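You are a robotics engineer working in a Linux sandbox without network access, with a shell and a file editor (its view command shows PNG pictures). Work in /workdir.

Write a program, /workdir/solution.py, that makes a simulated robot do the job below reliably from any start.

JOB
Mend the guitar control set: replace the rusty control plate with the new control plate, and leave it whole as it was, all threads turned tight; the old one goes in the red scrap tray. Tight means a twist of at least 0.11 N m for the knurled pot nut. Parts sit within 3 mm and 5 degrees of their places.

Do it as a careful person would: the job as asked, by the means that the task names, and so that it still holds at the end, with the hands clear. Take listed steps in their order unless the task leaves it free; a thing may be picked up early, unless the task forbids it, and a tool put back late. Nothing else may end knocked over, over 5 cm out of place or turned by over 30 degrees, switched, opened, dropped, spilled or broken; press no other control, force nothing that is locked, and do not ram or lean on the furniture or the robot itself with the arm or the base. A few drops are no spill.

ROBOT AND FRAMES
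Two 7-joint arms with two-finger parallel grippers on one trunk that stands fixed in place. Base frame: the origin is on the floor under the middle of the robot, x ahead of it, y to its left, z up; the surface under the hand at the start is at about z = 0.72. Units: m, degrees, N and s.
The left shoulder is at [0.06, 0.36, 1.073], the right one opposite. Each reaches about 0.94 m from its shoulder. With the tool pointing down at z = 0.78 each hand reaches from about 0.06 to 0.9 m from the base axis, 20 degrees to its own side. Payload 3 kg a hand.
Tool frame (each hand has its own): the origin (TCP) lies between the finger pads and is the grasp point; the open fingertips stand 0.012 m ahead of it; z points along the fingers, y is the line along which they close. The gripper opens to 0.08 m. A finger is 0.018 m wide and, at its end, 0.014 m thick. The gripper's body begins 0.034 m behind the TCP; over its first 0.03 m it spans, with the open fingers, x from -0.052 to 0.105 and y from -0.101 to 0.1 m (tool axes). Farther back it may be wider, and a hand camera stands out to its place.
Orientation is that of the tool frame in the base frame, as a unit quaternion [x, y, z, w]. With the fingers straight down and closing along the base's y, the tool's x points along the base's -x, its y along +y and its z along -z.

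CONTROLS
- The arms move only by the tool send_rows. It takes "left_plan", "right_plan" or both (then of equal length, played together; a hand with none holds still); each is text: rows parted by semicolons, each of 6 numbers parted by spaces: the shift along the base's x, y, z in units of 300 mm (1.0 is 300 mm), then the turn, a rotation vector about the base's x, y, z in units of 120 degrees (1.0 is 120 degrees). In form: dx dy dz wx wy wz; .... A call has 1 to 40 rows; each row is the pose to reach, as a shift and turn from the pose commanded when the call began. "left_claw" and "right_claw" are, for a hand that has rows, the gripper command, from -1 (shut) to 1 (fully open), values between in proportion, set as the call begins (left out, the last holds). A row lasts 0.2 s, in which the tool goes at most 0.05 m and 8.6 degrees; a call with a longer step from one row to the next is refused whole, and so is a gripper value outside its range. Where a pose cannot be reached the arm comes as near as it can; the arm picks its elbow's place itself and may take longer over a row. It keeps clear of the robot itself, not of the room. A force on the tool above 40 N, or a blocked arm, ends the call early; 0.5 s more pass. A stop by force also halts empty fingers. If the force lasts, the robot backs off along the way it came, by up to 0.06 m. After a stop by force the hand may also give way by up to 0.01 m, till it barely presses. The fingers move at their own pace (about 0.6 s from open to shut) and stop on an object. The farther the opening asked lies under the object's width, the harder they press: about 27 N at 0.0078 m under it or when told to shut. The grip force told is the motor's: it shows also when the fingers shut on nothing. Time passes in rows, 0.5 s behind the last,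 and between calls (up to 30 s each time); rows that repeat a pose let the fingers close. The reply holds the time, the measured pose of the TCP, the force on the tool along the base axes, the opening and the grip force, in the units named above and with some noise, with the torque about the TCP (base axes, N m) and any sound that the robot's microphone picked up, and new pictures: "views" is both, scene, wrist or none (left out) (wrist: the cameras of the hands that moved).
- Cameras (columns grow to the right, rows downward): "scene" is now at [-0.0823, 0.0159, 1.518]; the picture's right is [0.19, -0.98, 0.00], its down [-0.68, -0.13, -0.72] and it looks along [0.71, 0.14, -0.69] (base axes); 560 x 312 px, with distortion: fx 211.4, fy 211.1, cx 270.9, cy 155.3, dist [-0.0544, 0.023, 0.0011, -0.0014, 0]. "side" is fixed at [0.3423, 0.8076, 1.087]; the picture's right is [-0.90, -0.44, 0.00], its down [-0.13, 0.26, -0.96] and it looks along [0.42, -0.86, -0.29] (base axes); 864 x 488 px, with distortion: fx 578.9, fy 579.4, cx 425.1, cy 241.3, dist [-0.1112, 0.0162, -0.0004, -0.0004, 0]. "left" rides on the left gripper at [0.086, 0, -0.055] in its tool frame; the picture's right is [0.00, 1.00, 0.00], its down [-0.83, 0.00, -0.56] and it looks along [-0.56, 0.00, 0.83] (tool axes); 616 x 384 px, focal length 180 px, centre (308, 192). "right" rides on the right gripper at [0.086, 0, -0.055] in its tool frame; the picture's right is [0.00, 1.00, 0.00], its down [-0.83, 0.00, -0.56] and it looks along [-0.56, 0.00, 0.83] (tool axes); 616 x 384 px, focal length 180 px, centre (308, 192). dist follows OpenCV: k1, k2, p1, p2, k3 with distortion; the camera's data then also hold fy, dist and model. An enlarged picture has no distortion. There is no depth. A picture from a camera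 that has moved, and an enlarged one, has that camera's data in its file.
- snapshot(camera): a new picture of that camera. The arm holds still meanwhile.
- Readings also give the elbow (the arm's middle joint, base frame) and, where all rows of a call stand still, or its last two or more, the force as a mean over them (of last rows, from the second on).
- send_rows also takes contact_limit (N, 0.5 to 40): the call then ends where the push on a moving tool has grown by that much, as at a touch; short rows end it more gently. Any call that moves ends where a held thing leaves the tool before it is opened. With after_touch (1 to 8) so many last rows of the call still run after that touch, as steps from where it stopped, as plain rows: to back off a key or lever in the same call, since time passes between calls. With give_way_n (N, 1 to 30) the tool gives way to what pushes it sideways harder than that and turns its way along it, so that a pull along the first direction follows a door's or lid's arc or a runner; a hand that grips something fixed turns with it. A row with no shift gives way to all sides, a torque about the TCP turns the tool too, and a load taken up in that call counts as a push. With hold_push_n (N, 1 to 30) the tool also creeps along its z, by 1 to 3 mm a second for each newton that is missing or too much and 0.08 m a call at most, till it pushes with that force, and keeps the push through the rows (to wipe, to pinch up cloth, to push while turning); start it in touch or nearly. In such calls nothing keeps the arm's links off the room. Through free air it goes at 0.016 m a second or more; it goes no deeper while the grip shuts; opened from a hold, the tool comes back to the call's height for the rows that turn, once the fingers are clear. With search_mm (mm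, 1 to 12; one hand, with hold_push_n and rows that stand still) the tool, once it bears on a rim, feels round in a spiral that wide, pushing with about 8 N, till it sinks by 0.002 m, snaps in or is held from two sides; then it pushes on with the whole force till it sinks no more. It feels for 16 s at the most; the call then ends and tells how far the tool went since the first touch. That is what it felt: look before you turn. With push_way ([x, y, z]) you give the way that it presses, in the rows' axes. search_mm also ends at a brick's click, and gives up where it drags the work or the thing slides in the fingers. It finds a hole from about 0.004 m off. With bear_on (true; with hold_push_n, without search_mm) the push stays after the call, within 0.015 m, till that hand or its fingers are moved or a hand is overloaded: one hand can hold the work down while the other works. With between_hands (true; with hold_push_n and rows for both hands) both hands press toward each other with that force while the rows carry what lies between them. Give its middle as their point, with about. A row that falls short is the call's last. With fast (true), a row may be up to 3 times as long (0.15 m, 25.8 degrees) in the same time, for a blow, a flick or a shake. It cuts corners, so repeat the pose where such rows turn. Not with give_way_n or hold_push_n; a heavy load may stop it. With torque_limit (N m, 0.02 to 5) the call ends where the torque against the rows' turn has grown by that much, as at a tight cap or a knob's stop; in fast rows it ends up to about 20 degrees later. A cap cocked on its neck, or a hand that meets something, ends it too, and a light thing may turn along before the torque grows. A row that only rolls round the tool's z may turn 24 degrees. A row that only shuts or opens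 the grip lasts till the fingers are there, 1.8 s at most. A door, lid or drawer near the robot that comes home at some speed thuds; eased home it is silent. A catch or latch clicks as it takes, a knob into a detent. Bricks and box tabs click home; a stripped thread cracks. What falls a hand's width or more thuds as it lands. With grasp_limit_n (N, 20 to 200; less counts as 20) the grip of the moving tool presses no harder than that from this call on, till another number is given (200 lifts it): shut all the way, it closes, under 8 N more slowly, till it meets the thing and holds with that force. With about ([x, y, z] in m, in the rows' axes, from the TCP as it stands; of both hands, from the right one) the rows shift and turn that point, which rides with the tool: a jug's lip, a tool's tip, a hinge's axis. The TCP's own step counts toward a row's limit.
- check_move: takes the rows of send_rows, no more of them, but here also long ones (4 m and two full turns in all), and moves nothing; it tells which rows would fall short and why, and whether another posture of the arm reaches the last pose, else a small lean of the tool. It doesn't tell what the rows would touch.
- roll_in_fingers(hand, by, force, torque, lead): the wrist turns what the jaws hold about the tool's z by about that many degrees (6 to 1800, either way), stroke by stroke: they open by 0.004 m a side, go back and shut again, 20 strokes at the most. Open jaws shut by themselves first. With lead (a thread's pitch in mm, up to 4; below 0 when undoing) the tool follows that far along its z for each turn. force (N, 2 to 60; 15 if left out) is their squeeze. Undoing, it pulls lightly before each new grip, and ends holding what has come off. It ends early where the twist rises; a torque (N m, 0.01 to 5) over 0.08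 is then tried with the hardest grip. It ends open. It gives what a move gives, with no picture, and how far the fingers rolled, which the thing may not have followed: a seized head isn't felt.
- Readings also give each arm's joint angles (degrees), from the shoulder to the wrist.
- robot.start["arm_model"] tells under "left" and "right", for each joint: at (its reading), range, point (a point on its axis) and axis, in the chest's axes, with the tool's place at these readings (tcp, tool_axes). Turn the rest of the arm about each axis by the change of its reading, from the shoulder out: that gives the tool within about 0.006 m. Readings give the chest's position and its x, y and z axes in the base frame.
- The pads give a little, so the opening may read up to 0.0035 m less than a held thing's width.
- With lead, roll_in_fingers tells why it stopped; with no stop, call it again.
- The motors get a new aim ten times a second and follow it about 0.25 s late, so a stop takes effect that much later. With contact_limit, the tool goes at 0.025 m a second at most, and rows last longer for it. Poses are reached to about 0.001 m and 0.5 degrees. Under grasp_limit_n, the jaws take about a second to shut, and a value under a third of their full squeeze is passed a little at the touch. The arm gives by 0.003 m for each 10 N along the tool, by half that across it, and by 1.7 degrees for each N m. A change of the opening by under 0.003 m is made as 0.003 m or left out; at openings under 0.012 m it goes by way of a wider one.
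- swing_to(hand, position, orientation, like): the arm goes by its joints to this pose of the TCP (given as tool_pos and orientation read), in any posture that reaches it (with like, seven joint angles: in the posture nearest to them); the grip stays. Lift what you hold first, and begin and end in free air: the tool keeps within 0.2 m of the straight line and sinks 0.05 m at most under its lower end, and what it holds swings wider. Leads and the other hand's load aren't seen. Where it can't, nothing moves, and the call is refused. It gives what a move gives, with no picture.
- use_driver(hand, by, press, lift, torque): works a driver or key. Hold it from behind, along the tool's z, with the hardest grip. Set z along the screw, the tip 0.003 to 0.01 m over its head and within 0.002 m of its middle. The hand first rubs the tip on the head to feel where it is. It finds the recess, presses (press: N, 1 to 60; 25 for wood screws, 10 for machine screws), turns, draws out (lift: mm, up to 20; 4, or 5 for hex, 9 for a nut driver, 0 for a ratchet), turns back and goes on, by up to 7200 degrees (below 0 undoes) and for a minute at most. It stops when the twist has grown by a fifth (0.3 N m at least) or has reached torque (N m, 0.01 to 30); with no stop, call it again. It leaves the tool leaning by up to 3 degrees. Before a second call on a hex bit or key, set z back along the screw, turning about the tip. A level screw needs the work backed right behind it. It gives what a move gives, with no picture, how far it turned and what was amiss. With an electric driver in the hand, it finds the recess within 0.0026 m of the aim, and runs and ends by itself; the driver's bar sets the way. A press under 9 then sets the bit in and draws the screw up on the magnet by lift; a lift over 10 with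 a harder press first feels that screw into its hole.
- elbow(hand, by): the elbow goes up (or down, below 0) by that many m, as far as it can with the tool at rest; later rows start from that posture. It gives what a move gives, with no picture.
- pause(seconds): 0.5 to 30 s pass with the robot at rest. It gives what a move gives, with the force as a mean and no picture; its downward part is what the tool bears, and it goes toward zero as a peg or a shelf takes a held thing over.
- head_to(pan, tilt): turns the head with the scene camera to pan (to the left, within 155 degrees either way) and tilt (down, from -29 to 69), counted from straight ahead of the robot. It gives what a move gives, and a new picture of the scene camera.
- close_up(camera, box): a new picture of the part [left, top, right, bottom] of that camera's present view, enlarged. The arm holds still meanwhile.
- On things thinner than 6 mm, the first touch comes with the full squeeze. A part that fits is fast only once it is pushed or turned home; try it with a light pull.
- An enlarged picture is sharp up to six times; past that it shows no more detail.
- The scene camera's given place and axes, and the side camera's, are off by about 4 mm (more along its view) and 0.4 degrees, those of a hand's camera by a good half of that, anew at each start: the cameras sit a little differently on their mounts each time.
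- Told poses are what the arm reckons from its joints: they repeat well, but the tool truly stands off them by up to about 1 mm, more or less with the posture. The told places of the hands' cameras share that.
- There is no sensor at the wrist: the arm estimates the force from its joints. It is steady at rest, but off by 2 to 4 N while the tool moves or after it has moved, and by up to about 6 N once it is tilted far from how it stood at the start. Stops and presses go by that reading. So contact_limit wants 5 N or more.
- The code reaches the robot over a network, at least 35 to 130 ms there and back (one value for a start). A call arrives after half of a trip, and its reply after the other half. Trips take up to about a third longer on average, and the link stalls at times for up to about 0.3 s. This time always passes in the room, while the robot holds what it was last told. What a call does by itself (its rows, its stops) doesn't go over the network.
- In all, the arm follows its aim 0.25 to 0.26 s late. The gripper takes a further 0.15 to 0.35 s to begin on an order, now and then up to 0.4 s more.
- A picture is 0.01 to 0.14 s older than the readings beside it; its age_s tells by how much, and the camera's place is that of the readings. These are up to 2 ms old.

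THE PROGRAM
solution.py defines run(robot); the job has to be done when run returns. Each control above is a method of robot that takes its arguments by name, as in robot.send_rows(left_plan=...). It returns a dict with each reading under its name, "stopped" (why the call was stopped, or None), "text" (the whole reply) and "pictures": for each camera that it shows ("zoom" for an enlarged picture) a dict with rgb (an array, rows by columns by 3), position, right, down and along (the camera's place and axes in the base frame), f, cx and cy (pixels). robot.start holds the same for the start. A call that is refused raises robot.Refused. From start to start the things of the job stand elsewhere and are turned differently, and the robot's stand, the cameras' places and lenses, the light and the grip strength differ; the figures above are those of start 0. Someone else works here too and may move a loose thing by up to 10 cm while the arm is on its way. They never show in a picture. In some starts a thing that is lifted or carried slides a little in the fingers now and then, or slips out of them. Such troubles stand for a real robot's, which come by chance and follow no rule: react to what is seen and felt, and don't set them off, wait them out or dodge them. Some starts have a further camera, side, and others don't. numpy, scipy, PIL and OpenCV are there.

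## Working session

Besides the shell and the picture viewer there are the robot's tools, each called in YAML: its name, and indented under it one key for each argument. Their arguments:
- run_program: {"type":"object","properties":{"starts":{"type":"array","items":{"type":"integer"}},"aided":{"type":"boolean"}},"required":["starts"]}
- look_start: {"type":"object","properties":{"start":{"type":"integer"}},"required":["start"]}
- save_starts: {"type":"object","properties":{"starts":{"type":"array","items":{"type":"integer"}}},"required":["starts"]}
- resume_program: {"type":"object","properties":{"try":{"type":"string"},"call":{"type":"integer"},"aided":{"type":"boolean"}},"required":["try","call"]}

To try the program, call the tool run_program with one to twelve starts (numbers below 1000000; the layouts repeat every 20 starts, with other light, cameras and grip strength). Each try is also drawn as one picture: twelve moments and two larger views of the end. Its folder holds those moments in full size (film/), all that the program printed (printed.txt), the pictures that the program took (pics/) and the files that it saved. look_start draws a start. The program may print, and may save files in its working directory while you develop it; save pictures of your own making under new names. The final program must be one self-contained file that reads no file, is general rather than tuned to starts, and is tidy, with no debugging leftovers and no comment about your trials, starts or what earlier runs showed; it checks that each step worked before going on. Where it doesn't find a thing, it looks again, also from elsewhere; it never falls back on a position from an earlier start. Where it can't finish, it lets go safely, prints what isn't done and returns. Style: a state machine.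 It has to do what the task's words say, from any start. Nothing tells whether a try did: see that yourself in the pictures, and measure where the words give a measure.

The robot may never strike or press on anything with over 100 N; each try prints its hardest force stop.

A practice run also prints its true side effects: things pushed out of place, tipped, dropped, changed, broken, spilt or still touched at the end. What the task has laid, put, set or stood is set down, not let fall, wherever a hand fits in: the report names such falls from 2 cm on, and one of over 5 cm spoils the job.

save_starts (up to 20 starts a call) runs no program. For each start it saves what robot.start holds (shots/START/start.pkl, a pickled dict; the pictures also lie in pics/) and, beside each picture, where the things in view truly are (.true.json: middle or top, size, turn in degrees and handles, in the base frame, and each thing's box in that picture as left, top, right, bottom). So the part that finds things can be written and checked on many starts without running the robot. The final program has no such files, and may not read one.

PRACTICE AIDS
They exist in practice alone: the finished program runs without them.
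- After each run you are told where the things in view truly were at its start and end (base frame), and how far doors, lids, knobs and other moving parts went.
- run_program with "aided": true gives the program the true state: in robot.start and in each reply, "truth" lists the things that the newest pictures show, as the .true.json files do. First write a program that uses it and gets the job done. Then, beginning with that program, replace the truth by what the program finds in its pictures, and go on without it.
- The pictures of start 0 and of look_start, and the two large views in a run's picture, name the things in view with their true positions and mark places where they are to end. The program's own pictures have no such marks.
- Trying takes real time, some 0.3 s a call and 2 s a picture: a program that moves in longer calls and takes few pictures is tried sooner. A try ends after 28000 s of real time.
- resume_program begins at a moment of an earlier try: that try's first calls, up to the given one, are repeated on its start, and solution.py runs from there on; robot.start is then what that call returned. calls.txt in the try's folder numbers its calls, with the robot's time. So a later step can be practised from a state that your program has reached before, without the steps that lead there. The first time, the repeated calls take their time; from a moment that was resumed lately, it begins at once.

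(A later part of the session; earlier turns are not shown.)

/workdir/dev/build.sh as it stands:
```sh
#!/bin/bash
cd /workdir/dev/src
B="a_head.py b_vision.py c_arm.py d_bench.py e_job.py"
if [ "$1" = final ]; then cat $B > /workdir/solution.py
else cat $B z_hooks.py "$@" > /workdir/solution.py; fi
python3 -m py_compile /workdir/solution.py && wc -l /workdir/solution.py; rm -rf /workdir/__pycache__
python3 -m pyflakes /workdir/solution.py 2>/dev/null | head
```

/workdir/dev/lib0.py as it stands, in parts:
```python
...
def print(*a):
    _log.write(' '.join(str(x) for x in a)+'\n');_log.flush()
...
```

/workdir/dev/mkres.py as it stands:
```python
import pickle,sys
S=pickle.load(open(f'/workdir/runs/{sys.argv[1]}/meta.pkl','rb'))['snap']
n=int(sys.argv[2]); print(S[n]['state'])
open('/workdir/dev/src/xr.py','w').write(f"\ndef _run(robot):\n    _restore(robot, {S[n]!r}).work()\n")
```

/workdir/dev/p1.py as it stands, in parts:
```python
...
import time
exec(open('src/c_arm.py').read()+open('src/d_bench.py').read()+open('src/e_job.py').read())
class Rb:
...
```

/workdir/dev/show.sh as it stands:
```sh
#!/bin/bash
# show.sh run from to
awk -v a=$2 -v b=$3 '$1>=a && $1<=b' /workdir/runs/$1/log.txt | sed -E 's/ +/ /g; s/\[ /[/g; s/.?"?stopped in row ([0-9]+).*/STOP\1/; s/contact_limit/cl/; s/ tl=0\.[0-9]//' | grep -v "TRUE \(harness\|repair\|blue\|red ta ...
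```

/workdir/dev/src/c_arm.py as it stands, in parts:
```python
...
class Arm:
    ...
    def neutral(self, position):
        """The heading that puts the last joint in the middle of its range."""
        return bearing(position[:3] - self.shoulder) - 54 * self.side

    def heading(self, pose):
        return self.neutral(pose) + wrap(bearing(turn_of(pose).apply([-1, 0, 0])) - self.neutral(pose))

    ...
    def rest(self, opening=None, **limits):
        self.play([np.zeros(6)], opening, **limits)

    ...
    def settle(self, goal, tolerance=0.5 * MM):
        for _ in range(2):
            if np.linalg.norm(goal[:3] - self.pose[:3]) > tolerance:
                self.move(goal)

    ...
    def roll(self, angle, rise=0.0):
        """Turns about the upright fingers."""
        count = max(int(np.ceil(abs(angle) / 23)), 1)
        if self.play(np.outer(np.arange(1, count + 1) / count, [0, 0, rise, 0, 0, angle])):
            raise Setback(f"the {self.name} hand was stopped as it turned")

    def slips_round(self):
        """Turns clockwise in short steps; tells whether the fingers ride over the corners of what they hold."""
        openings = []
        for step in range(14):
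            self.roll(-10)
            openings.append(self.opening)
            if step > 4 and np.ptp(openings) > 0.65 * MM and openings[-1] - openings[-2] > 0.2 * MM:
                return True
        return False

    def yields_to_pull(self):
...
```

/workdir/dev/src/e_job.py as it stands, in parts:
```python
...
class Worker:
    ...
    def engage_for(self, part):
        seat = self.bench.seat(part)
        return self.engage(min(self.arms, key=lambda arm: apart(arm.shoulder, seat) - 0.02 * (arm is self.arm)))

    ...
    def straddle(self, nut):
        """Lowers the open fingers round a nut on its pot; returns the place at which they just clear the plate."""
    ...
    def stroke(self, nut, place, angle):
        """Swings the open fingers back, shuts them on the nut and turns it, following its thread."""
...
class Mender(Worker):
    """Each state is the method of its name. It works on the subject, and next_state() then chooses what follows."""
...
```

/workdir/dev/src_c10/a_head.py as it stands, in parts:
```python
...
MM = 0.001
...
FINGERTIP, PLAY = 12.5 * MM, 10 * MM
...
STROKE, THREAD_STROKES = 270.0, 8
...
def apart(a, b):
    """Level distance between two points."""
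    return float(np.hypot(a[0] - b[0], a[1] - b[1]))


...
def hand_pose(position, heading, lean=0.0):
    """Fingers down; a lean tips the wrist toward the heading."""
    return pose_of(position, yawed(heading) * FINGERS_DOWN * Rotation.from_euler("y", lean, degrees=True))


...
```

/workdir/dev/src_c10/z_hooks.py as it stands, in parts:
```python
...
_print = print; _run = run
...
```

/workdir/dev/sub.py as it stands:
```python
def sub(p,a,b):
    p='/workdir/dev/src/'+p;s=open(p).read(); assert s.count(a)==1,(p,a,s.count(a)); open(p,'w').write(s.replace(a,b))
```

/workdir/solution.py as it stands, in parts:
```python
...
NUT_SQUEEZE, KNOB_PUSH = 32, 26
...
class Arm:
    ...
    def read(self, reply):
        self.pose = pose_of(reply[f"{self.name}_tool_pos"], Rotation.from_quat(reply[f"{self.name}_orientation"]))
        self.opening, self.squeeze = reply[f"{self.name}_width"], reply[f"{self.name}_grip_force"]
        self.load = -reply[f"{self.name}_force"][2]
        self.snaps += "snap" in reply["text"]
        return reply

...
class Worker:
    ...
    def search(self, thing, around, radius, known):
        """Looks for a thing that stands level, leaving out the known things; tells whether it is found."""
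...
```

```bash
cd /workdir/runs; grep "==\|!!" 058_start227/log.txt | tail -32; /workdir/dev/show.sh 058_start227 395 500 150 | sed -E "s/\{'grasp_limit_n': ([0-9]+)\}/gl\1/; s/\[0\. 0\. 0\. 0\. 0\. 0\.\]/-/"
```

```text
 601  941.1 == tighten_nut middle nut
 796 1186.8 !! SETBACK tighten_nut the middle nut does not get tight
 796 1186.8 == recover middle nut
 798 1190.0 == find holder
 803 1199.8 == undo_nut middle nut
 910 1390.4 == park middle nut
 920 1407.7 == pick_up middle nut
 929 1421.3 == start_nut middle nut
 945 1447.3 == tighten_nut middle nut
1140 1688.2 !! SETBACK tighten_nut the middle nut does not get tight
1140 1688.2 == recover middle nut
1142 1691.3 == tighten_nut middle nut
1341 1943.5 !! SETBACK tighten_nut the middle nut does not get tight
1341 1943.5 == recover middle nut
1343 1946.7 == find holder
1348 1956.7 == undo_nut middle nut
1411 2077.3 == park middle nut
1419 2092.3 == pick_up middle nut
1430 2108.1 == start_nut middle nut
1446 2135.2 == tighten_nut middle nut
1598 2338.4 == pick_up outer knob
1611 2359.5 == fit_knob outer knob
1612 2361.0 !! SETBACK fit_knob the left hand was stopped on its way
1612 2361.0 == recover outer knob
1614 2362.8 == find outer knob
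1620 2369.4 == pick_up outer knob
1632 2391.3 == fit_knob outer knob
1642 2406.6 == press_knob outer knob
1649 2418.4 == pick_up middle knob
1659 2435.4 == fit_knob middle knob
1669 2451.4 == press_knob middle knob
1678 2465.6 == inspect 
 395 673.5 l 3 [0.3 -0.2 0.6 0.1 -0.1 -0. ] -> [733. 66.5 816.4] h=57.4 w=13.9 g=44.2 F=[0.6, -2.7, 2.1] Mz=-0.19 
 396 675.3 l 6 [0.2 0.1 -18.8 0.2 -0. 0.1] {'cl': 9} -> [733.5 66.7 797.6] h=57.4 w=13.9 g=43.8 F=[-0.2, -1.6, 1.5] Mz=0.07 
 397 678.4 l 18 [0. 0. -18. 0. 0. 0.] {'cl': 6} -> [733.1 66.7 789.7] h=57.4 w=13.9 g=44.6 F=[-0.6, -1.7, 0.6] Mz=0.07 STOP13
 398 679.2 l 1 [0. 0. -1. 0. 0. 0.] -> [733.1 66.7 789.7] h=57.4 w=13.9 g=44.3 F=[-1.2, -1.4, 2.6] Mz=0.08 
 399 682.2 l 12 [0. 0. -0.6 0. 0. -270. ] -> [733.4 66.5 789.3] h=-212.5 w=13.9 g=44.4 F=[-1.5, -2.1, 3.4] Mz=0.12 
 400 683.2 l 1 - o=24 -> [733.3 66.5 788.3] h=-212.5 w=23.8 g=0.0 F=[-0.5, -1.3, 1.0] Mz=0.11 
 401 684.5 l 4 [0. 0. 37.7 0. 0. 0. ] -> [733.6 66.8 825.5] h=-212.4 w=23.8 g=0.0 F=[-0.1, -1.6, 0.9] Mz=-0.09 
 402 689.7 l 23 [-0.3 -0.1 0.4 0.1 -0.3 164.6] -> [733.5 66.2 826.4] h=-47.8 w=23.8 g=0.1 F=[-1.2, -3.2, 1.9] Mz=-0.07 
 403 691.9 l 8 [-0.3 0.4 -0.4 -0.1 0.1 47. ] -> [733.3 67.1 825.5] h=-0.8 w=23.8 g=0.2 F=[-0.3, -3.0, -0.4] Mz=0.08 
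 404 693.1 l 3 [-0.1 -0.5 -6. 0. 0.1 0. ] {'cl': 12} -> [733.1 66.9 820.1] h=-0.8 w=23.8 g=0.0 F=[-0.7, -1.4, 1.8] Mz=0.17 
 405 693.1 fit HOLDER [405] q=0.74 [733.6 70.7 729. 0. 0. -90.8] d [0.4 0.1 0. 0. 0. 0. ] 
 406 693.1 fit NUT [406] q=0.86 [733.6 66.7 775.8 0. 0. -90.8] d [0. 0. 3.8 0. 0. 0. ] 
 406 693.1 == tighten_nut middle nut
 407 694.4 l 1 - o=24 -> [733.1 66.9 820. ] h=-0.8 w=23.8 g=0.1 F=[-0.6, -1.5, 1.8] Mz=0.17 
 408 694.4 fit HOLDER [408] q=0.71 [733.6 70.7 729. 0. 0. -90.8] d [-0. -0. 0. 0. 0. -0.] 
 409 697.1 l 9 [0.4 -0.2 -31.5 0. 0.1 0. ] {'cl': 9} -> [733.2 66.5 788.1] h=-0.8 w=23.8 g=0.1 F=[-0.3, -1.5, 2.7] Mz=0.06 
 410 699.4 l 12 [0. 0. -12. 0. 0. 0.] {'cl': 5} -> [733. 66.6 784.1] h=-0.8 w=23.8 g=0.2 F=[0.3, -0.6, 2.9] Mz=0.14 STOP8
 411 700.1 l 1 [0. 0. 1.5 0. 0. 0. ] -> [733. 66.4 785.2] h=-0.8 w=23.8 g=0.0 F=[0.0, -1.2, 1.9] Mz=0.08 
 412 701.3 l 3 [0. 0. 0. 0. 0. 58.3] -> [733.3 66.3 785.9] h=58.0 w=23.8 g=0.0 F=[-0.5, -0.2, 0.3] Mz=-0.04 
 413 703.3 l 1 - o=0 gl32 -> [733.1 66. 785.9] h=57.7 w=14.2 g=26.2 F=[0.2, -1.6, 2.0] Mz=-0.03 
 414 706.3 l 12 [0. 0. -0.6 0. 0. -270. ] -> [733.6 66. 785.6] h=-212.8 w=14.2 g=25.5 F=[3.6, -1.2, 2.3] Mz=0.11 
 415 708.3 l 1 - o=24 -> [733.5 65.9 785.5] h=-212.9 w=24.4 g=0.1 F=[-1.4, -1.6, 2.5] Mz=0.11 
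 416 711.3 l 12 [0. 0. 0. 0. 0. 270.4] -> [732.8 66.3 784.8] h=58.5 w=24.4 g=0.0 F=[0.3, -1.5, 0.5] Mz=0.02 
 417 712.5 l 3 [0.7 0.4 0.7 0.1 -0.5 -1. ] -> [733.6 66.4 785.5] h=57.1 w=24.4 g=0.1 F=[0.1, -1.1, 0.5] Mz=-0.03 
 418 714.4 l 1 - o=0 gl32 -> [733.4 66.5 785.4] h=57.1 w=14.2 g=27.1 F=[1.4, -0.1, 0.5] Mz=-0.02 
 419 717.4 l 12 [0. 0. -0.6 0. 0. -270. ] -> [733.1 66.1 785.1] h=-213.6 w=14.2 g=26.7 F=[-3.8, -1.8, 1.8] Mz=-0.09 
 420 718.2 l 1 [0. 0. 2. 0. 0. 0.] -> [733.2 66.2 785.1] h=-213.4 w=14.2 g=26.6 F=[-2.8, -3.2, -2.1] Mz=-0.1 
 421 719.0 l 1 [0. 0. -2. 0. 0. 0.] -> [733.2 66.2 785.1] h=-213.4 w=14.2 g=26.9 F=[-4.3, -2.4, 1.6] Mz=-0.1 
 422 720.6 l 1 - o=24 -> [733.3 66.2 785.2] h=-213.5 w=24.4 g=0.0 F=[-0.4, -2.1, 1.6] Mz=-0.09 
 423 723.6 l 12 [0. 0. 0. 0. 0. 270.9] -> [733.7 67. 785. ] h=58.2 w=24.4 g=0.1 F=[-1.2, -2.7, -0.2] Mz=-0.08 
 424 725.5 l 1 - o=0 gl32 -> [734.2 67.1 784.9] h=57.8 w=14.2 g=26.7 F=[-0.3, -3.0, 1.3] Mz=-0.08 
 425 728.5 l 12 [0. 0. -0.6 0. 0. -270. ] -> [733.3 66.6 784.6] h=-212.8 w=14.2 g=26.6 F=[-3.2, -3.3, 2.1] Mz=-0.02 
 426 729.5 l 1 - o=24 -> [734.2 67. 784.5] h=-212.3 w=24.4 g=0.1 F=[-0.1, -0.9, 1.7] Mz=-0.02 
 427 732.5 l 12 [0. 0. 0. 0. 0. 269.8] -> [733.4 66.9 784.7] h=58.1 w=24.4 g=0.0 F=[-1.5, -0.6, 1.4] Mz=-0.14 
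 428 733.7 l 3 [0.1 -0.2 0.8 -0. 0.3 -0.6] -> [734. 66.8 785.1] h=57.1 w=24.4 g=0.1 F=[0.1, -1.2, 0.9] Mz=-0.16 
 429 735.9 l 1 - o=0 gl32 -> [734. 66.7 785.1] h=57.1 w=14.2 g=26.4 F=[-0.2, -1.5, 1.0] Mz=-0.16 
 430 738.9 l 12 [0. 0. -0.6 0. 0. -270. ] -> [733.5 66.1 785. ] h=-213.2 w=14.2 g=26.8 F=[-2.2, -1.8, 0.0] Mz=0.03 
 431 740.1 l 1 - o=24 -> [734.1 66. 784.7] h=-213.2 w=24.4 g=0.1 F=[0.9, -1.9, 0.4] Mz=0.06 
 432 743.1 l 12 [0. 0. 0. 0. 0. 270.7] -> [735. 66.7 784.7] h=58.3 w=24.4 g=0.0 F=[-0.1, -2.7, 0.5] Mz=-0.11 
 433 744.3 l 3 [-1.5 0. 0.8 0.2 -0. -0.8] -> [732.6 66. 785.4] h=56.8 w=24.4 g=0.0 F=[1.9, -1.5, 0.0] Mz=-0.05 
 434 745.5 l 3 [0.9 0.7 0.1 0. 0.4 0.7] -> [733. 67.4 785.4] h=57.2 w=24.4 g=0.0 F=[-1.7, -0.2, 0.9] Mz=-0.02 
 435 746.8 l 1 - o=0 gl32 -> [733.3 67.3 785.6] h=57.2 w=14.2 g=24.7 F=[0.2, -2.5, -0.2] Mz=-0.07 
 436 749.8 l 12 [0. 0. -0.6 0. 0. -270. ] -> [732.5 66.9 785.4] h=-212.8 w=13.9 g=24.9 F=[-4.5, 1.1, 2.7] Mz=-0.17 
 437 751.4 l 1 - o=24 -> [732.5 66.9 785.4] h=-212.9 w=24.1 g=0.0 F=[-0.2, 0.1, 0.7] Mz=-0.17 
 438 754.4 l 12 [0. 0. 0. 0. 0. 270.4] -> [733.5 67.5 784.7] h=58.3 w=24.1 g=0.1 F=[-0.7, -1.2, -0.1] Mz=0.08 
 439 755.6 l 3 [0. -0.8 0.8 0.2 -0.3 -0.8] -> [733.7 66.4 785.8] h=56.9 w=24.1 g=0.1 F=[-0.9, -2.1, -0.5] Mz=0.12 
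 440 756.8 l 1 - o=0 gl32 -> [733.4 66.5 785.7] h=56.9 w=13.9 g=25.8 F=[-0.2, -0.7, 0.7] Mz=0.14 
 441 759.8 l 12 [0. 0. -0.6 0. 0. -270. ] -> [733.5 66.3 785.4] h=-213.0 w=13.9 g=25.6 F=[0.6, -2.3, 2.5] Mz=-0.13 
 442 760.9 l 1 - o=24 -> [733.5 66.2 785.4] h=-212.9 w=24.1 g=0.1 F=[0.9, -1.8, 1.7] Mz=-0.13 
 443 763.9 l 12 [0. 0. 0. 0. 0. 270.4] -> [733.4 66.5 785.3] h=57.9 w=24.1 g=0.2 F=[0.5, -2.1, 1.1] Mz=-0.11 
 444 765.3 l 1 - o=0 gl32 -> [733.2 66.2 785.5] h=57.6 w=13.9 g=25.5 F=[-0.8, -1.8, 1.5] Mz=-0.04 
 445 768.4 l 12 [0. 0. -0.6 0. 0. -270. ] -> [733.6 66. 785.1] h=-212.6 w=13.9 g=25.5 F=[-0.7, -1.5, 5.4] Mz=0.05 
 446 769.6 l 1 - o=24 -> [733.5 66.3 784.5] h=-212.7 w=24.1 g=0.1 F=[-0.6, -3.0, 2.0] Mz=0.03 
 447 772.6 l 12 [0. 0. 0. 0. 0. 270.2] -> [733.9 66.9 784.8] h=58.0 w=24.1 g=0.1 F=[-1.3, 0.3, 0.6] Mz=-0.05 
 448 773.8 l 3 [-0.4 -0.2 0.7 -0.2 -0.3 -0.5] -> [732.9 66.2 784.7] h=57.1 w=24.1 g=0.0 F=[1.1, -1.9, 0.7] Mz=-0.06 
 449 775.0 l 3 [0.6 0.5 0.8 -0. 0.5 0.3] -> [733.9 66.7 785.8] h=57.1 w=24.1 g=0.1 F=[-0.3, -1.3, -0.1] Mz=-0.07 
 450 776.3 l 1 - o=0 gl32 -> [733.9 66.7 785.8] h=57.6 w=13.9 g=25.4 F=[-1.1, 0.2, 0.3] Mz=-0.04 
 451 779.3 l 12 [0. 0. -0.6 0. 0. -270. ] -> [733.7 66.4 785.8] h=-212.4 w=14.8 g=23.5 F=[-1.9, -2.9, 1.4] Mz=0.12 
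 452 780.5 l 1 - o=24 -> [733.7 66.4 785.8] h=-212.4 w=24.6 g=0.1 F=[-2.3, -1.7, 0.9] Mz=-0.03 
 453 783.5 l 12 [0. 0. 0. 0. 0. 269.9] -> [733.6 66.1 785.5] h=57.7 w=24.6 g=0.1 F=[0.9, -0.9, 0.7] Mz=0.05 
 454 784.9 l 1 - o=0 gl32 -> [734. 66.7 785.4] h=57.2 w=14.5 g=29.4 F=[1.7, -2.6, 0.3] Mz=-0.03 
 455 786.3 l 4 [0. 0. -0.2 0. 0. -90. ] -> [733.5 66.3 785.5] h=-32.8 w=14.5 g=23.4 F=[1.4, -2.9, 0.3] Mz=0.11 
 456 787.1 l 1 [0. 0. 0. 0. 0. -10.] -> [733.4 66.4 785.5] h=-42.7 w=14.8 g=25.4 F=[0.1, -2.6, 1.5] Mz=0.05 
 457 787.9 l 1 [0. 0. 0. 0. 0. -10.] -> [733.4 66.4 785.6] h=-52.9 w=14.8 g=25.3 F=[0.4, -1.2, -0.3] Mz=-0.02 
 458 789.5 l 1 [0. 0. 0. 0. 0. -10.] -> [733.4 66.5 785.6] h=-62.9 w=14.2 g=26.3 F=[1.6, -2.4, -0.4] Mz=-0.14 
 459 790.2 l 1 [0. 0. 0. 0. 0. -10.] -> [733.5 66.6 785.6] h=-72.4 w=14.2 g=25.9 F=[0.0, -1.3, 0.4] Mz=0.11 
 460 791.0 l 1 [0. 0. 0. 0. 0. -10.] -> [733.5 66.6 785.6] h=-82.8 w=14.8 g=28.3 F=[-1.2, -3.4, 0.3] Mz=0.14 
 461 791.8 l 1 [0. 0. 0. 0. 0. -10.] -> [733.6 66.6 785.7] h=-92.4 w=14.8 g=29.1 F=[-0.2, -0.5, -0.6] Mz=0.07 
 462 792.6 l 1 [0. 0. 0. 0. 0. -10.] -> [733.6 66.2 785.6] h=-102.7 w=14.5 g=27.0 F=[0.6, -3.6, 1.6] Mz=-0.04 
 463 793.4 l 1 [0. 0. 0. 0. 0. -10.] -> [733.9 66.9 785.6] h=-112.6 w=14.2 g=25.3 F=[0.2, -1.7, 2.3] Mz=0.19 
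 464 794.2 l 1 [0. 0. 0. 0. 0. -10.] -> [734.2 66.9 785.6] h=-122.4 w=14.5 g=27.3 F=[1.6, -4.4, 0.6] Mz=0.19 
 465 795.0 l 1 [0. 0. 0. 0. 0. -10.] -> [733.7 66.1 785.5] h=-132.5 w=14.8 g=29.7 F=[0.5, -1.4, -0.5] Mz=0.17 
 466 795.8 l 1 [0. 0. 0. 0. 0. -10.] -> [734.2 66.5 785.5] h=-142.7 w=14.8 g=29.3 F=[1.6, -0.4, 3.3] Mz=0.05 
 467 796.6 l 1 [0. 0. 0. 0. 0. -10.] -> [733.8 66.2 785.4] h=-152.6 w=14.2 g=26.4 F=[2.1, -3.8, 3.4] Mz=-0.23 
 468 797.4 l 1 [0. 0. 0. 0. 0. -10.] -> [733.5 66.1 785.4] h=-162.5 w=14.2 g=25.8 F=[0.9, -3.0, 0.0] Mz=0.18 
 469 798.1 l 1 [0. 0. 0. 0. 0. -10.] -> [733.2 66.1 785.5] h=-172.8 w=14.8 g=28.5 F=[0.7, -4.6, 2.2] Mz=0.1 
 470 799.3 l 1 - o=24 -> [733.8 66.8 785.2] h=-172.8 w=24.6 g=0.1 F=[-2.4, -1.1, 0.7] Mz=-0.01 
 471 802.1 l 11 [0. 0. 0. 0. 0. 230.2] -> [733.3 66.8 785.2] h=57.7 w=24.6 g=0.2 F=[0.4, -2.4, 2.5] Mz=-0.07 
 472 803.9 l 1 - o=0 gl32 -> [733.9 66.5 785.2] h=57.7 w=14.5 g=26.5 F=[-0.2, -1.1, 1.6] Mz=0.0 
 473 805.3 l 4 [0. 0. -0.2 0. 0. -90. ] -> [733.6 66.3 785.2] h=-32.3 w=14.5 g=22.5 F=[-1.3, -1.7, -1.2] Mz=0.12 
 474 806.6 l 1 [0. 0. 0. 0. 0. -10.] -> [733.6 66.2 785.2] h=-42.5 w=14.8 g=28.4 F=[0.5, -2.1, 0.4] Mz=0.05 
 475 807.4 l 1 [0. 0. 0. 0. 0. -10.] -> [733.4 66.4 785.3] h=-52.7 w=14.8 g=28.4 F=[0.0, -4.1, 0.7] Mz=-0.02 
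 476 808.2 l 1 [0. 0. 0. 0. 0. -10.] -> [733.4 66.6 785.3] h=-62.7 w=14.2 g=24.9 F=[1.6, -2.1, 1.3] Mz=-0.09 
 477 809.0 l 1 [0. 0. 0. 0. 0. -10.] -> [733.4 66.9 785.4] h=-72.2 w=14.2 g=25.3 F=[-1.0, -2.3, 1.9] Mz=0.06 
 478 809.8 l 1 [0. 0. 0. 0. 0. -10.] -> [733.5 66.9 785.4] h=-82.5 w=14.8 g=27.4 F=[0.8, -3.6, 1.6] Mz=0.05 
 479 810.6 l 1 [0. 0. 0. 0. 0. -10.] -> [733.6 66.8 785.4] h=-92.3 w=14.8 g=28.3 F=[0.9, -0.7, -0.7] Mz=0.04 
 480 811.4 l 1 [0. 0. 0. 0. 0. -10.] -> [733.7 66.9 785.5] h=-102.5 w=14.5 g=26.7 F=[0.2, -0.7, 3.3] Mz=-0.01 
 481 812.2 l 1 [0. 0. 0. 0. 0. -10.] -> [733.7 66.6 785.5] h=-112.4 w=14.2 g=24.9 F=[-0.4, -2.1, 1.4] Mz=0.05 
 482 813.0 l 1 [0. 0. 0. 0. 0. -10.] -> [733.8 66.5 785.6] h=-122.4 w=14.5 g=26.4 F=[1.1, -3.4, 1.5] Mz=0.14 
 483 813.8 l 1 [0. 0. 0. 0. 0. -10.] -> [733.9 66.5 785.5] h=-132.4 w=14.8 g=27.8 F=[0.6, -2.6, 1.7] Mz=-0.01 
 484 814.5 l 1 [0. 0. 0. 0. 0. -10.] -> [733.3 66. 785.4] h=-142.4 w=14.8 g=27.7 F=[-3.9, -1.0, 0.5] Mz=0.03 
 485 815.3 l 1 [0. 0. 0. 0. 0. -10.] -> [733.8 66.3 785.5] h=-152.6 w=14.2 g=25.5 F=[2.2, -2.0, 1.1] Mz=-0.02 
 486 816.1 l 1 [0. 0. 0. 0. 0. -10.] -> [734.4 66.1 785.5] h=-162.2 w=14.2 g=25.3 F=[-0.7, -3.4, 2.0] Mz=0.06 
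 487 816.9 l 1 [0. 0. 0. 0. 0. -10.] -> [734.2 66.1 785.6] h=-172.1 w=14.8 g=27.5 F=[2.0, -7.0, 1.4] Mz=0.07 
 488 818.3 l 1 - o=24 -> [734.3 66.1 785.6] h=-172.2 w=24.6 g=0.1 F=[-0.1, -3.5, 1.4] Mz=-0.04 
 489 820.9 l 10 [0. 0. 0. 0. 0. 229.7] -> [734.7 66.6 785.4] h=57.8 w=24.6 g=0.1 F=[-1.0, -3.1, 1.9] Mz=0.04 
 490 822.1 l 3 [-1.2 0.1 -0.3 -0.2 -0.1 -0.3] -> [732.4 66.3 785. ] h=56.8 w=24.6 g=0.1 F=[-0.6, -1.6, -0.1] Mz=0.03 
 491 823.2 l 3 [1.1 0.4 0.1 0.3 0. 0.7] -> [733.7 67.5 784.9] h=57.4 w=24.6 g=0.1 F=[-0.8, -2.2, 0.1] Mz=-0.01 
 492 825.0 l 1 - o=0 gl32 -> [733.9 67.4 785.1] h=57.5 w=14.2 g=26.7 F=[0.6, -2.7, 0.7] Mz=0.03 
 493 826.9 l 4 [0. 0. -0.2 0. 0. -90. ] -> [733.4 66.3 784.9] h=-32.5 w=14.2 g=25.5 F=[0.8, -5.7, -0.6] Mz=0.11 
 494 827.7 l 1 [0. 0. 0. 0. 0. -10.] -> [733. 66.6 784.9] h=-42.6 w=14.8 g=27.9 F=[-1.5, -4.4, -0.5] Mz=0.05 
 495 828.5 l 1 [0. 0. 0. 0. 0. -10.] -> [733.3 66.2 784.9] h=-52.6 w=14.8 g=27.8 F=[0.6, -5.0, 2.8] Mz=-0.05 
 496 829.2 l 1 [0. 0. 0. 0. 0. -10.] -> [733.3 67.1 785. ] h=-62.7 w=14.2 g=25.8 F=[-1.3, -3.3, 1.0] Mz=-0.03 
 497 830.0 l 1 [0. 0. 0. 0. 0. -10.] -> [733.5 66.7 785. ] h=-72.5 w=14.2 g=24.9 F=[-2.5, -2.2, 3.1] Mz=0.03 
 498 830.8 l 1 [0. 0. 0. 0. 0. -10.] -> [733.5 67. 784.9] h=-82.5 w=14.8 g=27.4 F=[-3.6, -3.6, 1.8] Mz=0.13 
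 499 831.6 l 1 [0. 0. 0. 0. 0. -10.] -> [733.6 67.5 785. ] h=-92.4 w=14.8 g=28.1 F=[1.0, -1.8, 0.3] Mz=-0.17 
 500 832.4 l 1 [0. 0. 0. 0. 0. -10.] -> [733.6 67.2 785. ] h=-102.7 w=14.8 g=27.4 F=[-0.9, -3.0, 1.7] Mz=-0.06 
```

```bash
cd /workdir/dev; cat tq.py tw.py src/xt.py; for f in src/x[4-9].py; do echo "--$f"; head -c 700 $f; done
```

```text
import glob,re,numpy as np
rows=[]
for d in sorted(glob.glob('/workdir/runs/0[345]*')):
    try: L=[l for l in open(d+'/log.txt') if 'TRUE' not in l]
    except: continue
    if int(d.split('/')[-1][:3])<33: continue
    st='';free=[];seq=[]
    for l in L:
        if '==' in l: st=l.split('==')[1].strip();free=[];seq=[]
        if not st.startswith('tighten'): continue
        m=re.search(r'(-?[\d.]+) *\] +(o=\d+)?.*->.* w=([\d.]+) g=([\d.]+).*Mz=([-\d.]+)',l)
        if not m: continue
        if float(m[1])==-10 and float(m[4])>10: seq.append((float(m[3]),float(m[4]),float(m[5])))
        elif m[2] and seq:
            a=np.array(seq);lo=a[:,0].min()
            for i in range(1,len(a)): rows.append((a[:,1].mean(),a[i,0]-lo,a[i,0]-a[i-1,0],a[i,2]-float(m[5]),a[i,2]))
            seq=[]
R=np.array(rows)
for lo,hi in ((20,24),(24,28),(28,32),(32,36),(36,41)):
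    S=R[(R[:,0]>=lo)&(R[:,0]<hi)]
    up=S[(S[:,2]>.12)&(S[:,1]<.6)];dn=S[S[:,2]<-.12]
    print(lo,hi,len(S),'all %.3f'%S[:,3].mean(),'climbing n=%d %.3f±%.3f'%(len(up),up[:,3].mean(),up[:,3].std()/np.sqrt(len(up))),'falling %.3f'%dn[:,3].mean(), 'raw up %.3f'%up[:,4].mean())
import sys,re,glob
for d in sorted(glob.glob('/workdir/runs/'+sys.argv[1]+'*')):
    L=[l for l in open(d+'/log.txt') if 'TRUE' not in l];st='';out=[];w0=0;g=0
    print(d.split('/')[-1],end='')
    for i,l in enumerate(L):
        if '==' in l:
            st=l.split('==')[1].strip()
            if st.startswith('tighten'): print('\n  ',st[12:],end=': ')
        if not st.startswith('tighten'): continue
        m=re.search(r'(-[\d.]+) *\] +->.* w=([\d.]+) g=([\d.]+).*Mz=([-\d.]+)',l)
        if m and float(m[3])>10 and float(m[1])<-20 and i+1<len(L):
            n=re.search(r'o=\d.* w=([\d.]+) g=([\d.]+).*Mz=([-\d.]+)',L[i+1]);p=re.search(r' w=([\d.]+) g=([\d.]+)',L[i-1])
            if n: print(f"{-float(m[1]):.0f}:{p and p[1]}>{m[2]}:{100*(float(m[4])-float(n[3])):.0f}",end=' ');g=m[3]
    print(' grip',g)

def _run(robot):
    for name in ('left', 'right'):
        A = Arm(robot, name)
        if A.pose[2] < .8: break
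    _T['job'] = None
    for lim in (28, 30, 30, 32, 32, 34, 34, 36, 200):
        A.rest(.024); A.roll(45); A.rest(0, grasp_limit_n=lim); out = [(A.opening, A.squeeze)]
        for i in range(5):
            A.roll(-9); out.append((A.opening, A.squeeze))
        _print(lim, ' '.join(f'{w*1000:.1f}:{g:.0f}' for w, g in out))
--src/x4.py

def _run(robot):
    J=Mender(robot);_T['job']=J;J.survey(None);b=J.bench
    for knob in b.knobs:
        A=J.engage_for(knob)
        for rep,(turn,pace) in enumerate(((0,0),(0,0),(8,0),(8,4),(12,2),(10,0))):
            knob.status=Status.FAST
            J.grip_knob(knob);z0=A.pose[2];F=[];f0=_T['r'][A.name+'_force'][2];pop=False
            for i in range(14 if not pace else 1):
                A.lift(.6*MM) if not pace else A.lift(12*MM,pace*MM)
                F.append((round((A.pose[2]-z0)*1000,1),round(_T['r'][A.name+'_force'][2]-f0,1)))
                if 'pop' in _T['r']['text']: pop=True;break
            _print(knob.name[0],rep,'pop' if pop else 'NOPOP',F[-4:])
            if p--src/x5.py

_D = dict(left=None, count=0, MAX=99)
_DP = dict(Plate=1, Knob=0, Nut=0)
_take = Worker.take
def _take2(self, part, pose):
    _take(self, part, pose)
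    if 'rng' not in _D: _D['rng'] = np.random.default_rng(int(abs(self.robot.start['left_tool_pos'][0]) * 1e4) + int(self.robot.start['pictures']['left']['rgb'].sum()) % 1000)
    g = _D['rng']; _D['left'] = None; n = _D.setdefault(part.name, 0)
    if g.random() < _DP[type(part).__name__] and _D['count'] < _D['MAX'] and n < 3: _D['left'] = g.uniform(0.03, 0.40 if isinstance(part, Plate) else 0.25)
Worker.take = _take2
_play3 = Arm.play
def _play4(self, rows, opening=None, **k):
    rows = np.array(rows, float); job = _T.get('job')
    if job--src/x6.py

def run(robot):
    job = Mender(_Robot(robot)); _T['job'] = job
    for a in job.arms: a.withdraw()
    arm = job.arms[1]; arm.rest(0.024)
    for h, Ls in ((180, (38, 48, 55, 62, 70, 78)), (0, (-20, -26, -32, -40, 45, 55, 62))):
        out = []
        for L in Ls:
            try:
                p = hand_pose([0.50, -0.02, 0.80], h, L)
                arm.travel(p); arm.lift(-0.09, 4 * MM, contact_limit=6)
                out.append(f"{L}:{(arm.pose[2] - .72) * 1000 - 12.5 * np.cos(np.radians(L)) - 9 * abs(np.sin(np.radians(L))):.1f}")
                arm.rise_to(.83)
            except Exception as e: out.append(f'{L}:{e}')
        _print(h, out)
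--src/x7.py

def _run(robot):
    arm = Arm(robot, 'left'); _T['job'] = None
    def t(name, f):
        try: f(); print(name, 'ok', _P(arm.pose), _T['r']['left_joint angles'])
        except Exception as e: print(name, 'FAIL', e, _P(arm.pose), [l[:200] for l in _T['r']['text'].split('\n') if 'reach' in l])
    t('side', lambda: arm.move(arm.pose + [0, .15, 0.02, 0, 0, 0]))
    t('up', lambda: arm.rise_to(.93))
    t('swing', lambda: arm.read(robot.swing_to(hand='left', position=arm.home[:3].tolist(), orientation=turn_of(arm.home).as_quat().tolist(), like=[1.5, -22.6, 0.3, 142.9, 0.1, 59.7, 1.9])))
    t('home', lambda: arm.move(arm.home))
    t('go', lambda: arm.travel(hand_pose([.45, -.1, .83], 0, -30--src/x8.py

_park0 = Mender.park; _FLIPPED = set()
def _park8(self, part):
    _park0(self, part)
    if isinstance(part, Nut) and part.name not in _FLIPPED:
        _FLIPPED.add(part.name); part.pose = part.posture(part.pose, 180)
Mender.park = _park8
--src/x9.py

_DP.update(Plate=0, Knob=0, Nut=0.62); _D['MAX'] = 5
def _take9(self, part, pose):
    if _D.get(part.name, 0) and _D.get('n' + part.name, 0) < 2: _D[part.name] = 0; _D['n' + part.name] = _D.get('n' + part.name, 0) + 1
    _take2(self, part, pose)
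Worker.take = _take9
```

```bash
cd /workdir/runs; cat > /tmp/rip.py <<'EOF'
import re,glob,sys,numpy as np
from collections import Counter
for d in sorted(glob.glob('/workdir/runs/05[0-9]_start*')):
    try: L=open(d+'/log.txt').read().split('\n')
    except: continue
    sq=re.search(r'NUT_SQUEEZE, KNOB_PUSH = (\d+)',open(d+'/solution.py').read())
    seqs=[];cur=[]
    for l in L:
        l=re.sub(' +',' ',l).replace('[ ','[')
        m=re.search(r' 1 \[-?0\. -?0\. -?0\. -?0\. -?0\. -10\.\].* w=([\d.]+) g=([\d.]+)',l)
        if m: cur.append((float(m[1]),float(m[2])))
        elif cur: seqs.append(cur);cur=[]
    if d[-12:-9] in('057','058'):
        print(d[-12:],sq and sq[1],' | '.join('%s g%.0f'%(''.join(str(int(round((w-min(x[0] for x in s))/0.3))) for w,g in s),np.mean([g for w,g in s])) for s in seqs[:7]))
EOF
python3 /tmp/rip.py
```

```text
057_start125 32 133102 g32 | 232013 g32
057_start136 32 00000221002220 g31 | 0232002 g27 | 22002220122002 g32 | 231023 g29
057_start137 32 122102 g24 | 21024201 g24
057_start138 32 331023 g29 | 331023 g30
057_start139 32 210122001 g21 | 200121002 g21
057_start140 32 
057_start141 32 2333101 g26 | 330133202 g26
057_start142 32 231013 g25 | 320133102 g25
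057_start143 32 331023 g30 | 2321133102 g31
057_start144 32 310133113 g25 | 331133202 g25
057_start145 32 210012 g27 | 20022101220022 g31 | 20022101220022 g31 | 20012101221012 g31 | 21012101221012 g31 | 21012200221012 g30 | 420133112 g35
057_start146 32 0232003 g30 | 320033102 g30
058_start220 32 22002210222002 g25 | 22002210122002 g26 | 22002210122002 g26 | 22002210022002 g26 | 22002220022002 g26 | 22101220022101 g27 | 22101220022101 g27
058_start221 32 320233102 g26 | 12321133202 g26
058_start222 32 331133202 g29 | 331023 g31
058_start223 32 210121012 g24 | 0221012 g24
058_start224 32 0023201 g29 | 221012 g29
058_start226 32 22101220022101 g31 | 22101220012101 g33 | 12101221012101 g32 | 12101221012100 g33 | 12200221012200 g33 | 12200121012210 g32 | 12210121012210 g33
058_start227 32 320233113 g27 | 22002210122002 g27 | 22002210122002 g27 | 22002220022101 g27 | 22101220022101 g25 | 22101220022101 g27 | 22101220022101 g27
058_start233 32 221012 g30 | 221012 g32
058_start235 32 210012 g32 | 220012 g27
058_start239 32 2232000002 g29 | 22101220022101 g31 | 12220122002220 g31 | 02220022102220 g30 | 022200221023 g30
```

```bash
cd /workdir/dev; python3 tq.py; cat > /tmp/q.py <<'EOF'
import re,glob,numpy as np
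for d in sorted(glob.glob('/workdir/runs/05[78]_start*')):
    T=re.sub(' +',' ',open(d+'/log.txt').read())
    out=[]
    for h in 'lr':
        full=[float(x) for x in re.findall(r' %s 1 .*o=0 \{.grasp_limit_n.: 200\}.* w=(?:1[3-9]|3\d)\.\d g=([\d.]+)'%h,T)]
        lim=[float(x) for x in re.findall(r' %s 1 .*o=0 \{.grasp_limit_n.: 32\}.* w=1[3-9]\.\d g=([\d.]+)'%h,T)]
        ws=sorted(set(float(x) for x in re.findall(r' %s \d+ .* w=(1[3-5]\.\d) g='%h,T)))
        if lim: out.append(f'{h} full {np.mean(full):.0f} lim {np.mean(lim):.0f}±{np.std(lim):.1f} {ws}')
    print(d[-12:],*out)
EOF
python3 /tmp/q.py; grep -n "stopped as it turned" /workdir/runs/058_start224/log.txt; ./show.sh 058_start224 325 352 200
```

```text
20 24 185 all 0.039 climbing n=26 0.119±0.023 falling -0.002 raw up 0.150
24 28 1237 all 0.034 climbing n=143 0.128±0.008 falling -0.033 raw up 0.137
28 32 574 all 0.064 climbing n=128 0.154±0.011 falling -0.019 raw up 0.159
32 36 665 all 0.069 climbing n=106 0.172±0.010 falling 0.031 raw up 0.175
36 41 181 all 0.101 climbing n=33 0.183±0.016 falling 0.007 raw up 0.182
057_start125 l full 39 lim 30±0.4 [13.9, 14.0, 14.2, 14.6, 14.8] r full 39 lim 27±1.7 [13.9, 14.0, 14.2, 14.6, 14.8, 14.9, 15.1]
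057_start136 r full 36 lim 29±1.8 [13.8, 14.1, 14.4, 14.7, 15.0]
057_start137 l full 24 lim 24±0.3 [14.1, 14.4, 14.8, 15.2] r full 24 lim 24±0.4 [14.1, 14.4, 14.8, 15.2]
057_start138 r full 39 lim 29±0.9 [13.8, 14.0, 14.2, 14.4, 14.6, 14.8]
057_start139 r full 21 lim 21±0.3 [14.1, 14.3, 14.5, 14.7, 15.0]
057_start140 l full 43 lim 26±0.3 [14.1, 14.3, 14.4]
057_start141 r full 26 lim 26±0.3 [13.9, 14.0, 14.2, 14.4, 14.6, 14.8, 14.9]
057_start142 r full 25 lim 25±0.3 [14.1, 14.3, 14.5, 14.7, 14.9, 15.1]
057_start143 r full 38 lim 29±0.8 [13.9, 14.0, 14.2, 14.3, 14.4, 14.5, 14.6, 14.8, 14.9]
057_start144 l full 25 lim 25±0.3 [13.9, 14.1, 14.3, 14.4, 14.5, 14.7, 14.9, 15.0, 15.1]
057_start145 l full 37 lim 29±2.5 [13.9, 14.1, 14.3, 14.5, 14.7, 15.0] r full 37 lim 30±2.3 [13.9, 14.1, 14.3, 14.5, 14.7, 15.0, 15.2]
057_start146 l full 30 lim 30±0.3 [14.0, 14.1, 14.4, 14.6, 14.7, 14.8] r full 30 lim 30±0.3 [14.0, 14.1, 14.3, 14.4, 14.6, 14.7, 14.8]
058_start220 l full 44 lim 26±1.4 [13.6, 13.9, 14.2, 14.5, 14.8]
058_start221 r full 43 lim 26±0.6 [13.9, 14.3, 14.6, 14.9]
058_start222 r full 40 lim 30±1.2 [13.9, 14.2, 14.5, 14.9, 15.2]
058_start223 r full 24 lim 24±0.3 [14.2, 14.4, 14.6, 14.9]
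058_start224 l full 29 lim 29±0.3 [14.0, 14.3, 14.7, 15.0] r full 29 lim 29±0.2 [14.0, 14.3, 14.7, 15.0]
058_start226 r full 40 lim 30±1.3 [13.9, 14.1, 14.3, 14.5, 14.7, 15.0]
058_start227 l full 44 lim 26±1.1 [13.9, 14.2, 14.5, 14.8]
058_start233 l full 39 lim 29±0.7 [13.7, 14.1, 14.4, 14.8]
058_start235 r full 37 lim 28±0.7 [13.9, 14.0, 14.2, 14.3, 14.4, 14.5, 14.6, 14.8, 14.9]
058_start239 r full 39 lim 30±0.8 [13.8, 14.1, 14.4, 14.7, 15.0]
367: 344  589.0 !! SETBACK tighten_nut the right hand was stopped as it turned
 325 551.9 r 12 [0. 0. 0. 0. 0. 270.2] -> [584.8 12. 784.7] h=224.7 w=24.1 g=0.2 F=[-1.5, -2.1, -1.9] Mz=0.04 
 326 553.1 r 3 [-0.6 0.1 1.3 -0.1 0.1 -0.3] -> [583.9 12.8 786.8] h=224.1 w=24.1 g=0.0 F=[-1.1, -2.7, -1.0] Mz=-0.01 
 327 554.5 r 3 [0.3 -0.7 -0.8 -0.1 -0.4 0.3] -> [584.3 12.2 786.2] h=224.5 w=24.1 g=0.0 F=[-0.3, -2.3, 0.5] Mz=0.17 
 328 556.0 r 1 [0. 0. 0. 0. 0. 0.] o=0 {'grasp_limit_n': 32} -> [584.3 12.1 786.2] h=224.4 w=14.3 g=28.9 F=[0.2, -2.5, 0.4] Mz=0.17 
 329 559.0 r 12 [0. 0. -0.6 0. 0. -270. ] -> [584.4 11.9 785.2] h=-45.7 w=14.3 g=28.6 F=[-2.3, -0.7, -1.3] Mz=0.18 
 330 560.1 r 1 [0. 0. 0. 0. 0. 0.] o=24 -> [584.4 11.8 785.3] h=-45.7 w=24.1 g=0.0 F=[-1.5, -0.9, -1.4] Mz=0.18 
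 331 563.1 r 12 [0. 0. 0. 0. 0. 270.1] -> [584.1 11.7 784.9] h=224.7 w=24.1 g=0.1 F=[-2.2, -0.4, 0.4] Mz=0.01 
 332 564.3 r 3 [0.1 0.4 1.1 0.1 0.4 -0.3] -> [584.3 12. 786. ] h=224.0 w=24.1 g=0.0 F=[-2.0, -0.5, 0.5] Mz=0.13 
 333 565.4 r 1 [0. 0. 0. 0. 0. 0.] o=0 {'grasp_limit_n': 32} -> [584.2 12. 786.1] h=224.0 w=14.3 g=28.7 F=[-2.1, -0.5, 0.5] Mz=0.12 
 334 568.6 r 12 [0. 0. -0.6 0. 0. -270. ] -> [584.4 11.6 785.4] h=-46.2 w=14.3 g=28.4 F=[1.2, -2.0, 1.1] Mz=0.17 
 335 569.6 r 1 [0. 0. 0. 0. 0. 0.] o=24 -> [584. 12.5 785.8] h=-46.2 w=24.1 g=0.1 F=[-0.5, -0.9, 0.7] Mz=0.18 
 336 572.6 r 12 [0. 0. 0. 0. 0. 270.5] -> [584.3 12.4 785.5] h=225.3 w=24.1 g=0.1 F=[-1.6, -1.1, 0.9] Mz=0.17 
 337 573.7 r 1 [0. 0. 0. 0. 0. 0.] o=0 {'grasp_limit_n': 32} -> [584.2 12.1 785.3] h=224.4 w=14.3 g=29.1 F=[-1.7, -0.5, 0.8] Mz=0.22 
 338 576.7 r 12 [0. 0. -0.6 0. 0. -270. ] -> [584.2 12. 784.4] h=-45.5 w=14.3 g=29.0 F=[-2.9, -1.6, -0.1] Mz=0.24 
 339 577.6 r 1 [0. 0. 0. 0. 0. 0.] o=24 -> [584.6 11.9 785.8] h=-45.4 w=24.1 g=0.0 F=[-2.6, -1.4, -1.0] Mz=0.0 
 340 580.6 r 12 [0. 0. 0. 0. 0. 269.8] -> [584.5 11.7 785.6] h=224.8 w=24.1 g=0.0 F=[-2.9, -2.9, -0.6] Mz=0.05 
 341 581.8 r 1 [0. 0. 0. 0. 0. 0.] o=0 {'grasp_limit_n': 32} -> [584.2 12.8 785.3] h=224.7 w=14.0 g=28.8 F=[-2.9, -3.4, -0.6] Mz=0.04 
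 342 584.7 r 12 [0. 0. -0.6 0. 0. -270. ] -> [584. 12.4 784.4] h=-45.8 w=14.0 g=28.9 F=[-2.8, 0.8, -0.9] Mz=0.12 
 343 585.9 r 1 [0. 0. 0. 0. 0. 0.] o=24 -> [584.1 12.3 784.5] h=-45.8 w=24.1 g=0.1 F=[-1.6, 0.3, -1.1] Mz=0.05 
 344 589.0 r 12 [0. 0. 0. 0. 0. 270.2] -> [584. 12.8 784.7] h=204.5 w=24.1 g=0.1 F=[-2.3, -1.4, 1.1] Mz=0.17 [STOP12
 344 589.0 !! SETBACK tighten_nut the right hand was stopped as it turned
 344 589.0 == recover outer nut
 345 589.7 r 1 [0. 0. 0. 0. 0. 0.] -> [584. 12.6 784.8] h=204.3 w=24.1 g=0.0 F=[-2.4, -1.4, 1.2] Mz=0.19 
 346 592.1 r 9 [0. 0. 41.2 0. 0. 0. ] -> [583.9 12.2 826. ] h=204.3 w=24.1 g=0.1 F=[-3.2, -0.8, 0.8] Mz=0.01 
 346 592.1 == tighten_nut outer nut
 347 592.9 r 1 [0. 0. 0. 0. 0. 0.] o=24 -> [583.9 12.4 825.7] h=204.3 w=24.1 g=0.0 F=[-3.5, -0.8, 1.0] Mz=0.08 
 348 598.0 r 23 [0.3 -0.3 0.2 -0.2 0.1 -165.3] -> [584.4 12.4 826.1] h=38.9 w=24.1 g=0.1 F=[-1.5, -1.6, 1.4] Mz=0.03 
 349 600.0 r 7 [-0.2 -0.3 -0.1 0.2 -0.2 -39.2] -> [584.4 11.8 825.8] h=-0.3 w=24.1 g=0.0 F=[-3.7, -0.1, 0.1] Mz=0.24 
 350 601.2 r 3 [-0.2 0.3 -6.3 -0.5 0.2 0. ] {'cl': 12} -> [583.7 12.3 819.8] h=-0.2 w=24.1 g=0.0 F=[-2.8, -1.6, 0.4] Mz=0.12 
 351 601.2 fit HOLDER [351] q=0.85 [584.6 70.2 729. 0. 0. -90.2] d [0. 0.2 0. 0. 0. 0.2] 
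 352 602.7 r 3 [0.7 -0.1 0. 0.1 0.2 0. ] -> [584.9 12.5 819.9] h=-0.2 w=24.1 g=0.0 F=[-3.1, -1.5, 0.3] Mz=0.23 
```

```bash
cd /workdir/dev; cat > /tmp/ed.py <<'EOF'
from sub import sub
sub('c_arm.py', '''        """Turns clockwise in short steps; tells whether the fingers ride over the corners of what they hold."""
        openings = []
        for step in range(14):
            self.roll(-10)
            openings.append(self.opening)
            if step > 4 and np.ptp(openings) > 0.65 * MM and openings[-1] - openings[-2] > 0.2 * MM:
                return True
        return False
''', '''        """Turns clockwise in short steps; tells whether the fingers ride over a corner of what they hold."""
        openings = []
        for _ in range(14):
            self.roll(-10)
            openings.append(self.opening)
            climbs = openings - np.minimum.accumulate(openings)
            if np.any(np.minimum(climbs, np.subtract(openings, self.opening)) > 0.45 * MM):
                return True
        return False
''')
EOF
PYTHONPATH=. python3 /tmp/ed.py
grep "== tighten" ../runs/058_start227/log.txt | head -2;  grep "== tighten" ../runs/057_start139/log.txt; grep "== tighten" ../runs/058_start221/log.txt;  grep "== tighten" ../runs/058_start223/log.txt
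cat > src/x11.py <<'EOF'

def _yaw(job, nut):
    seat = job.bench.seat(nut); tr = job.robot.snapshot(camera=job.arm.name).get('truth') or []
    c = [t for t in tr if 'nut' in t['name'] and apart(t['centre'], seat) < .01]
    h = [t for t in tr if 'holder' in t['name']]
    return (c[0].get('yaw'), round(c[0]['centre'][2] * 1000, 2), h and h[0].get('yaw')) if c else None
def _M(arm): return _T['r'][arm.name + '_moment'][2]
def _tighten(self, nut):
    arm = self.engage_for(nut); place = self.straddle(nut)
    _print(_yaw(self, nut))
    for i in range(_N):
        self.stroke(nut, place, -STROKE); m = _M(arm); arm.rest(nut.width + PLAY); _print(i, _yaw(self, nut), round(m - _M(arm), 2))
    for i in range(_K):
        if i % 5 == 0:
            arm.roll(arm.neutral(place) + 100 - arm.heading(arm.pose)); arm.settle(hand_pose(place, arm.heading(arm.pose)))
        arm.rest(0, grasp_limit_n=200); w0 = arm.opening; arm.roll(-_S); m, w = _M(arm), arm.opening; arm.rest(nut.width + PLAY); m -= _M(arm)
        _print(_yaw(self, nut), round(m, 2), round(w0 * 1000, 1), round(w * 1000, 1), end=' | ')
    raise KeyboardInterrupt
Mender.tighten_nut = _tighten
_N, _K, _S = 5, 32, 20
_run0 = _run
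def _run(robot):
    with suppress(KeyboardInterrupt): _run0(robot)
EOF
```

```text
 309  533.9 == tighten_nut outer nut
 406  693.1 == tighten_nut middle nut
 290  480.1 == tighten_nut outer nut
 386  633.1 == tighten_nut middle nut
 279  483.6 == tighten_nut outer nut
 378  643.4 == tighten_nut middle nut
 310  525.0 == tighten_nut outer nut
 405  675.2 == tighten_nut middle nut
```

```bash
cd /workdir/dev; python3 mkres.py 058_start221 279; ./build.sh xr.py x11.py
```

```text
tighten_nut
1670 /workdir/solution.py
```

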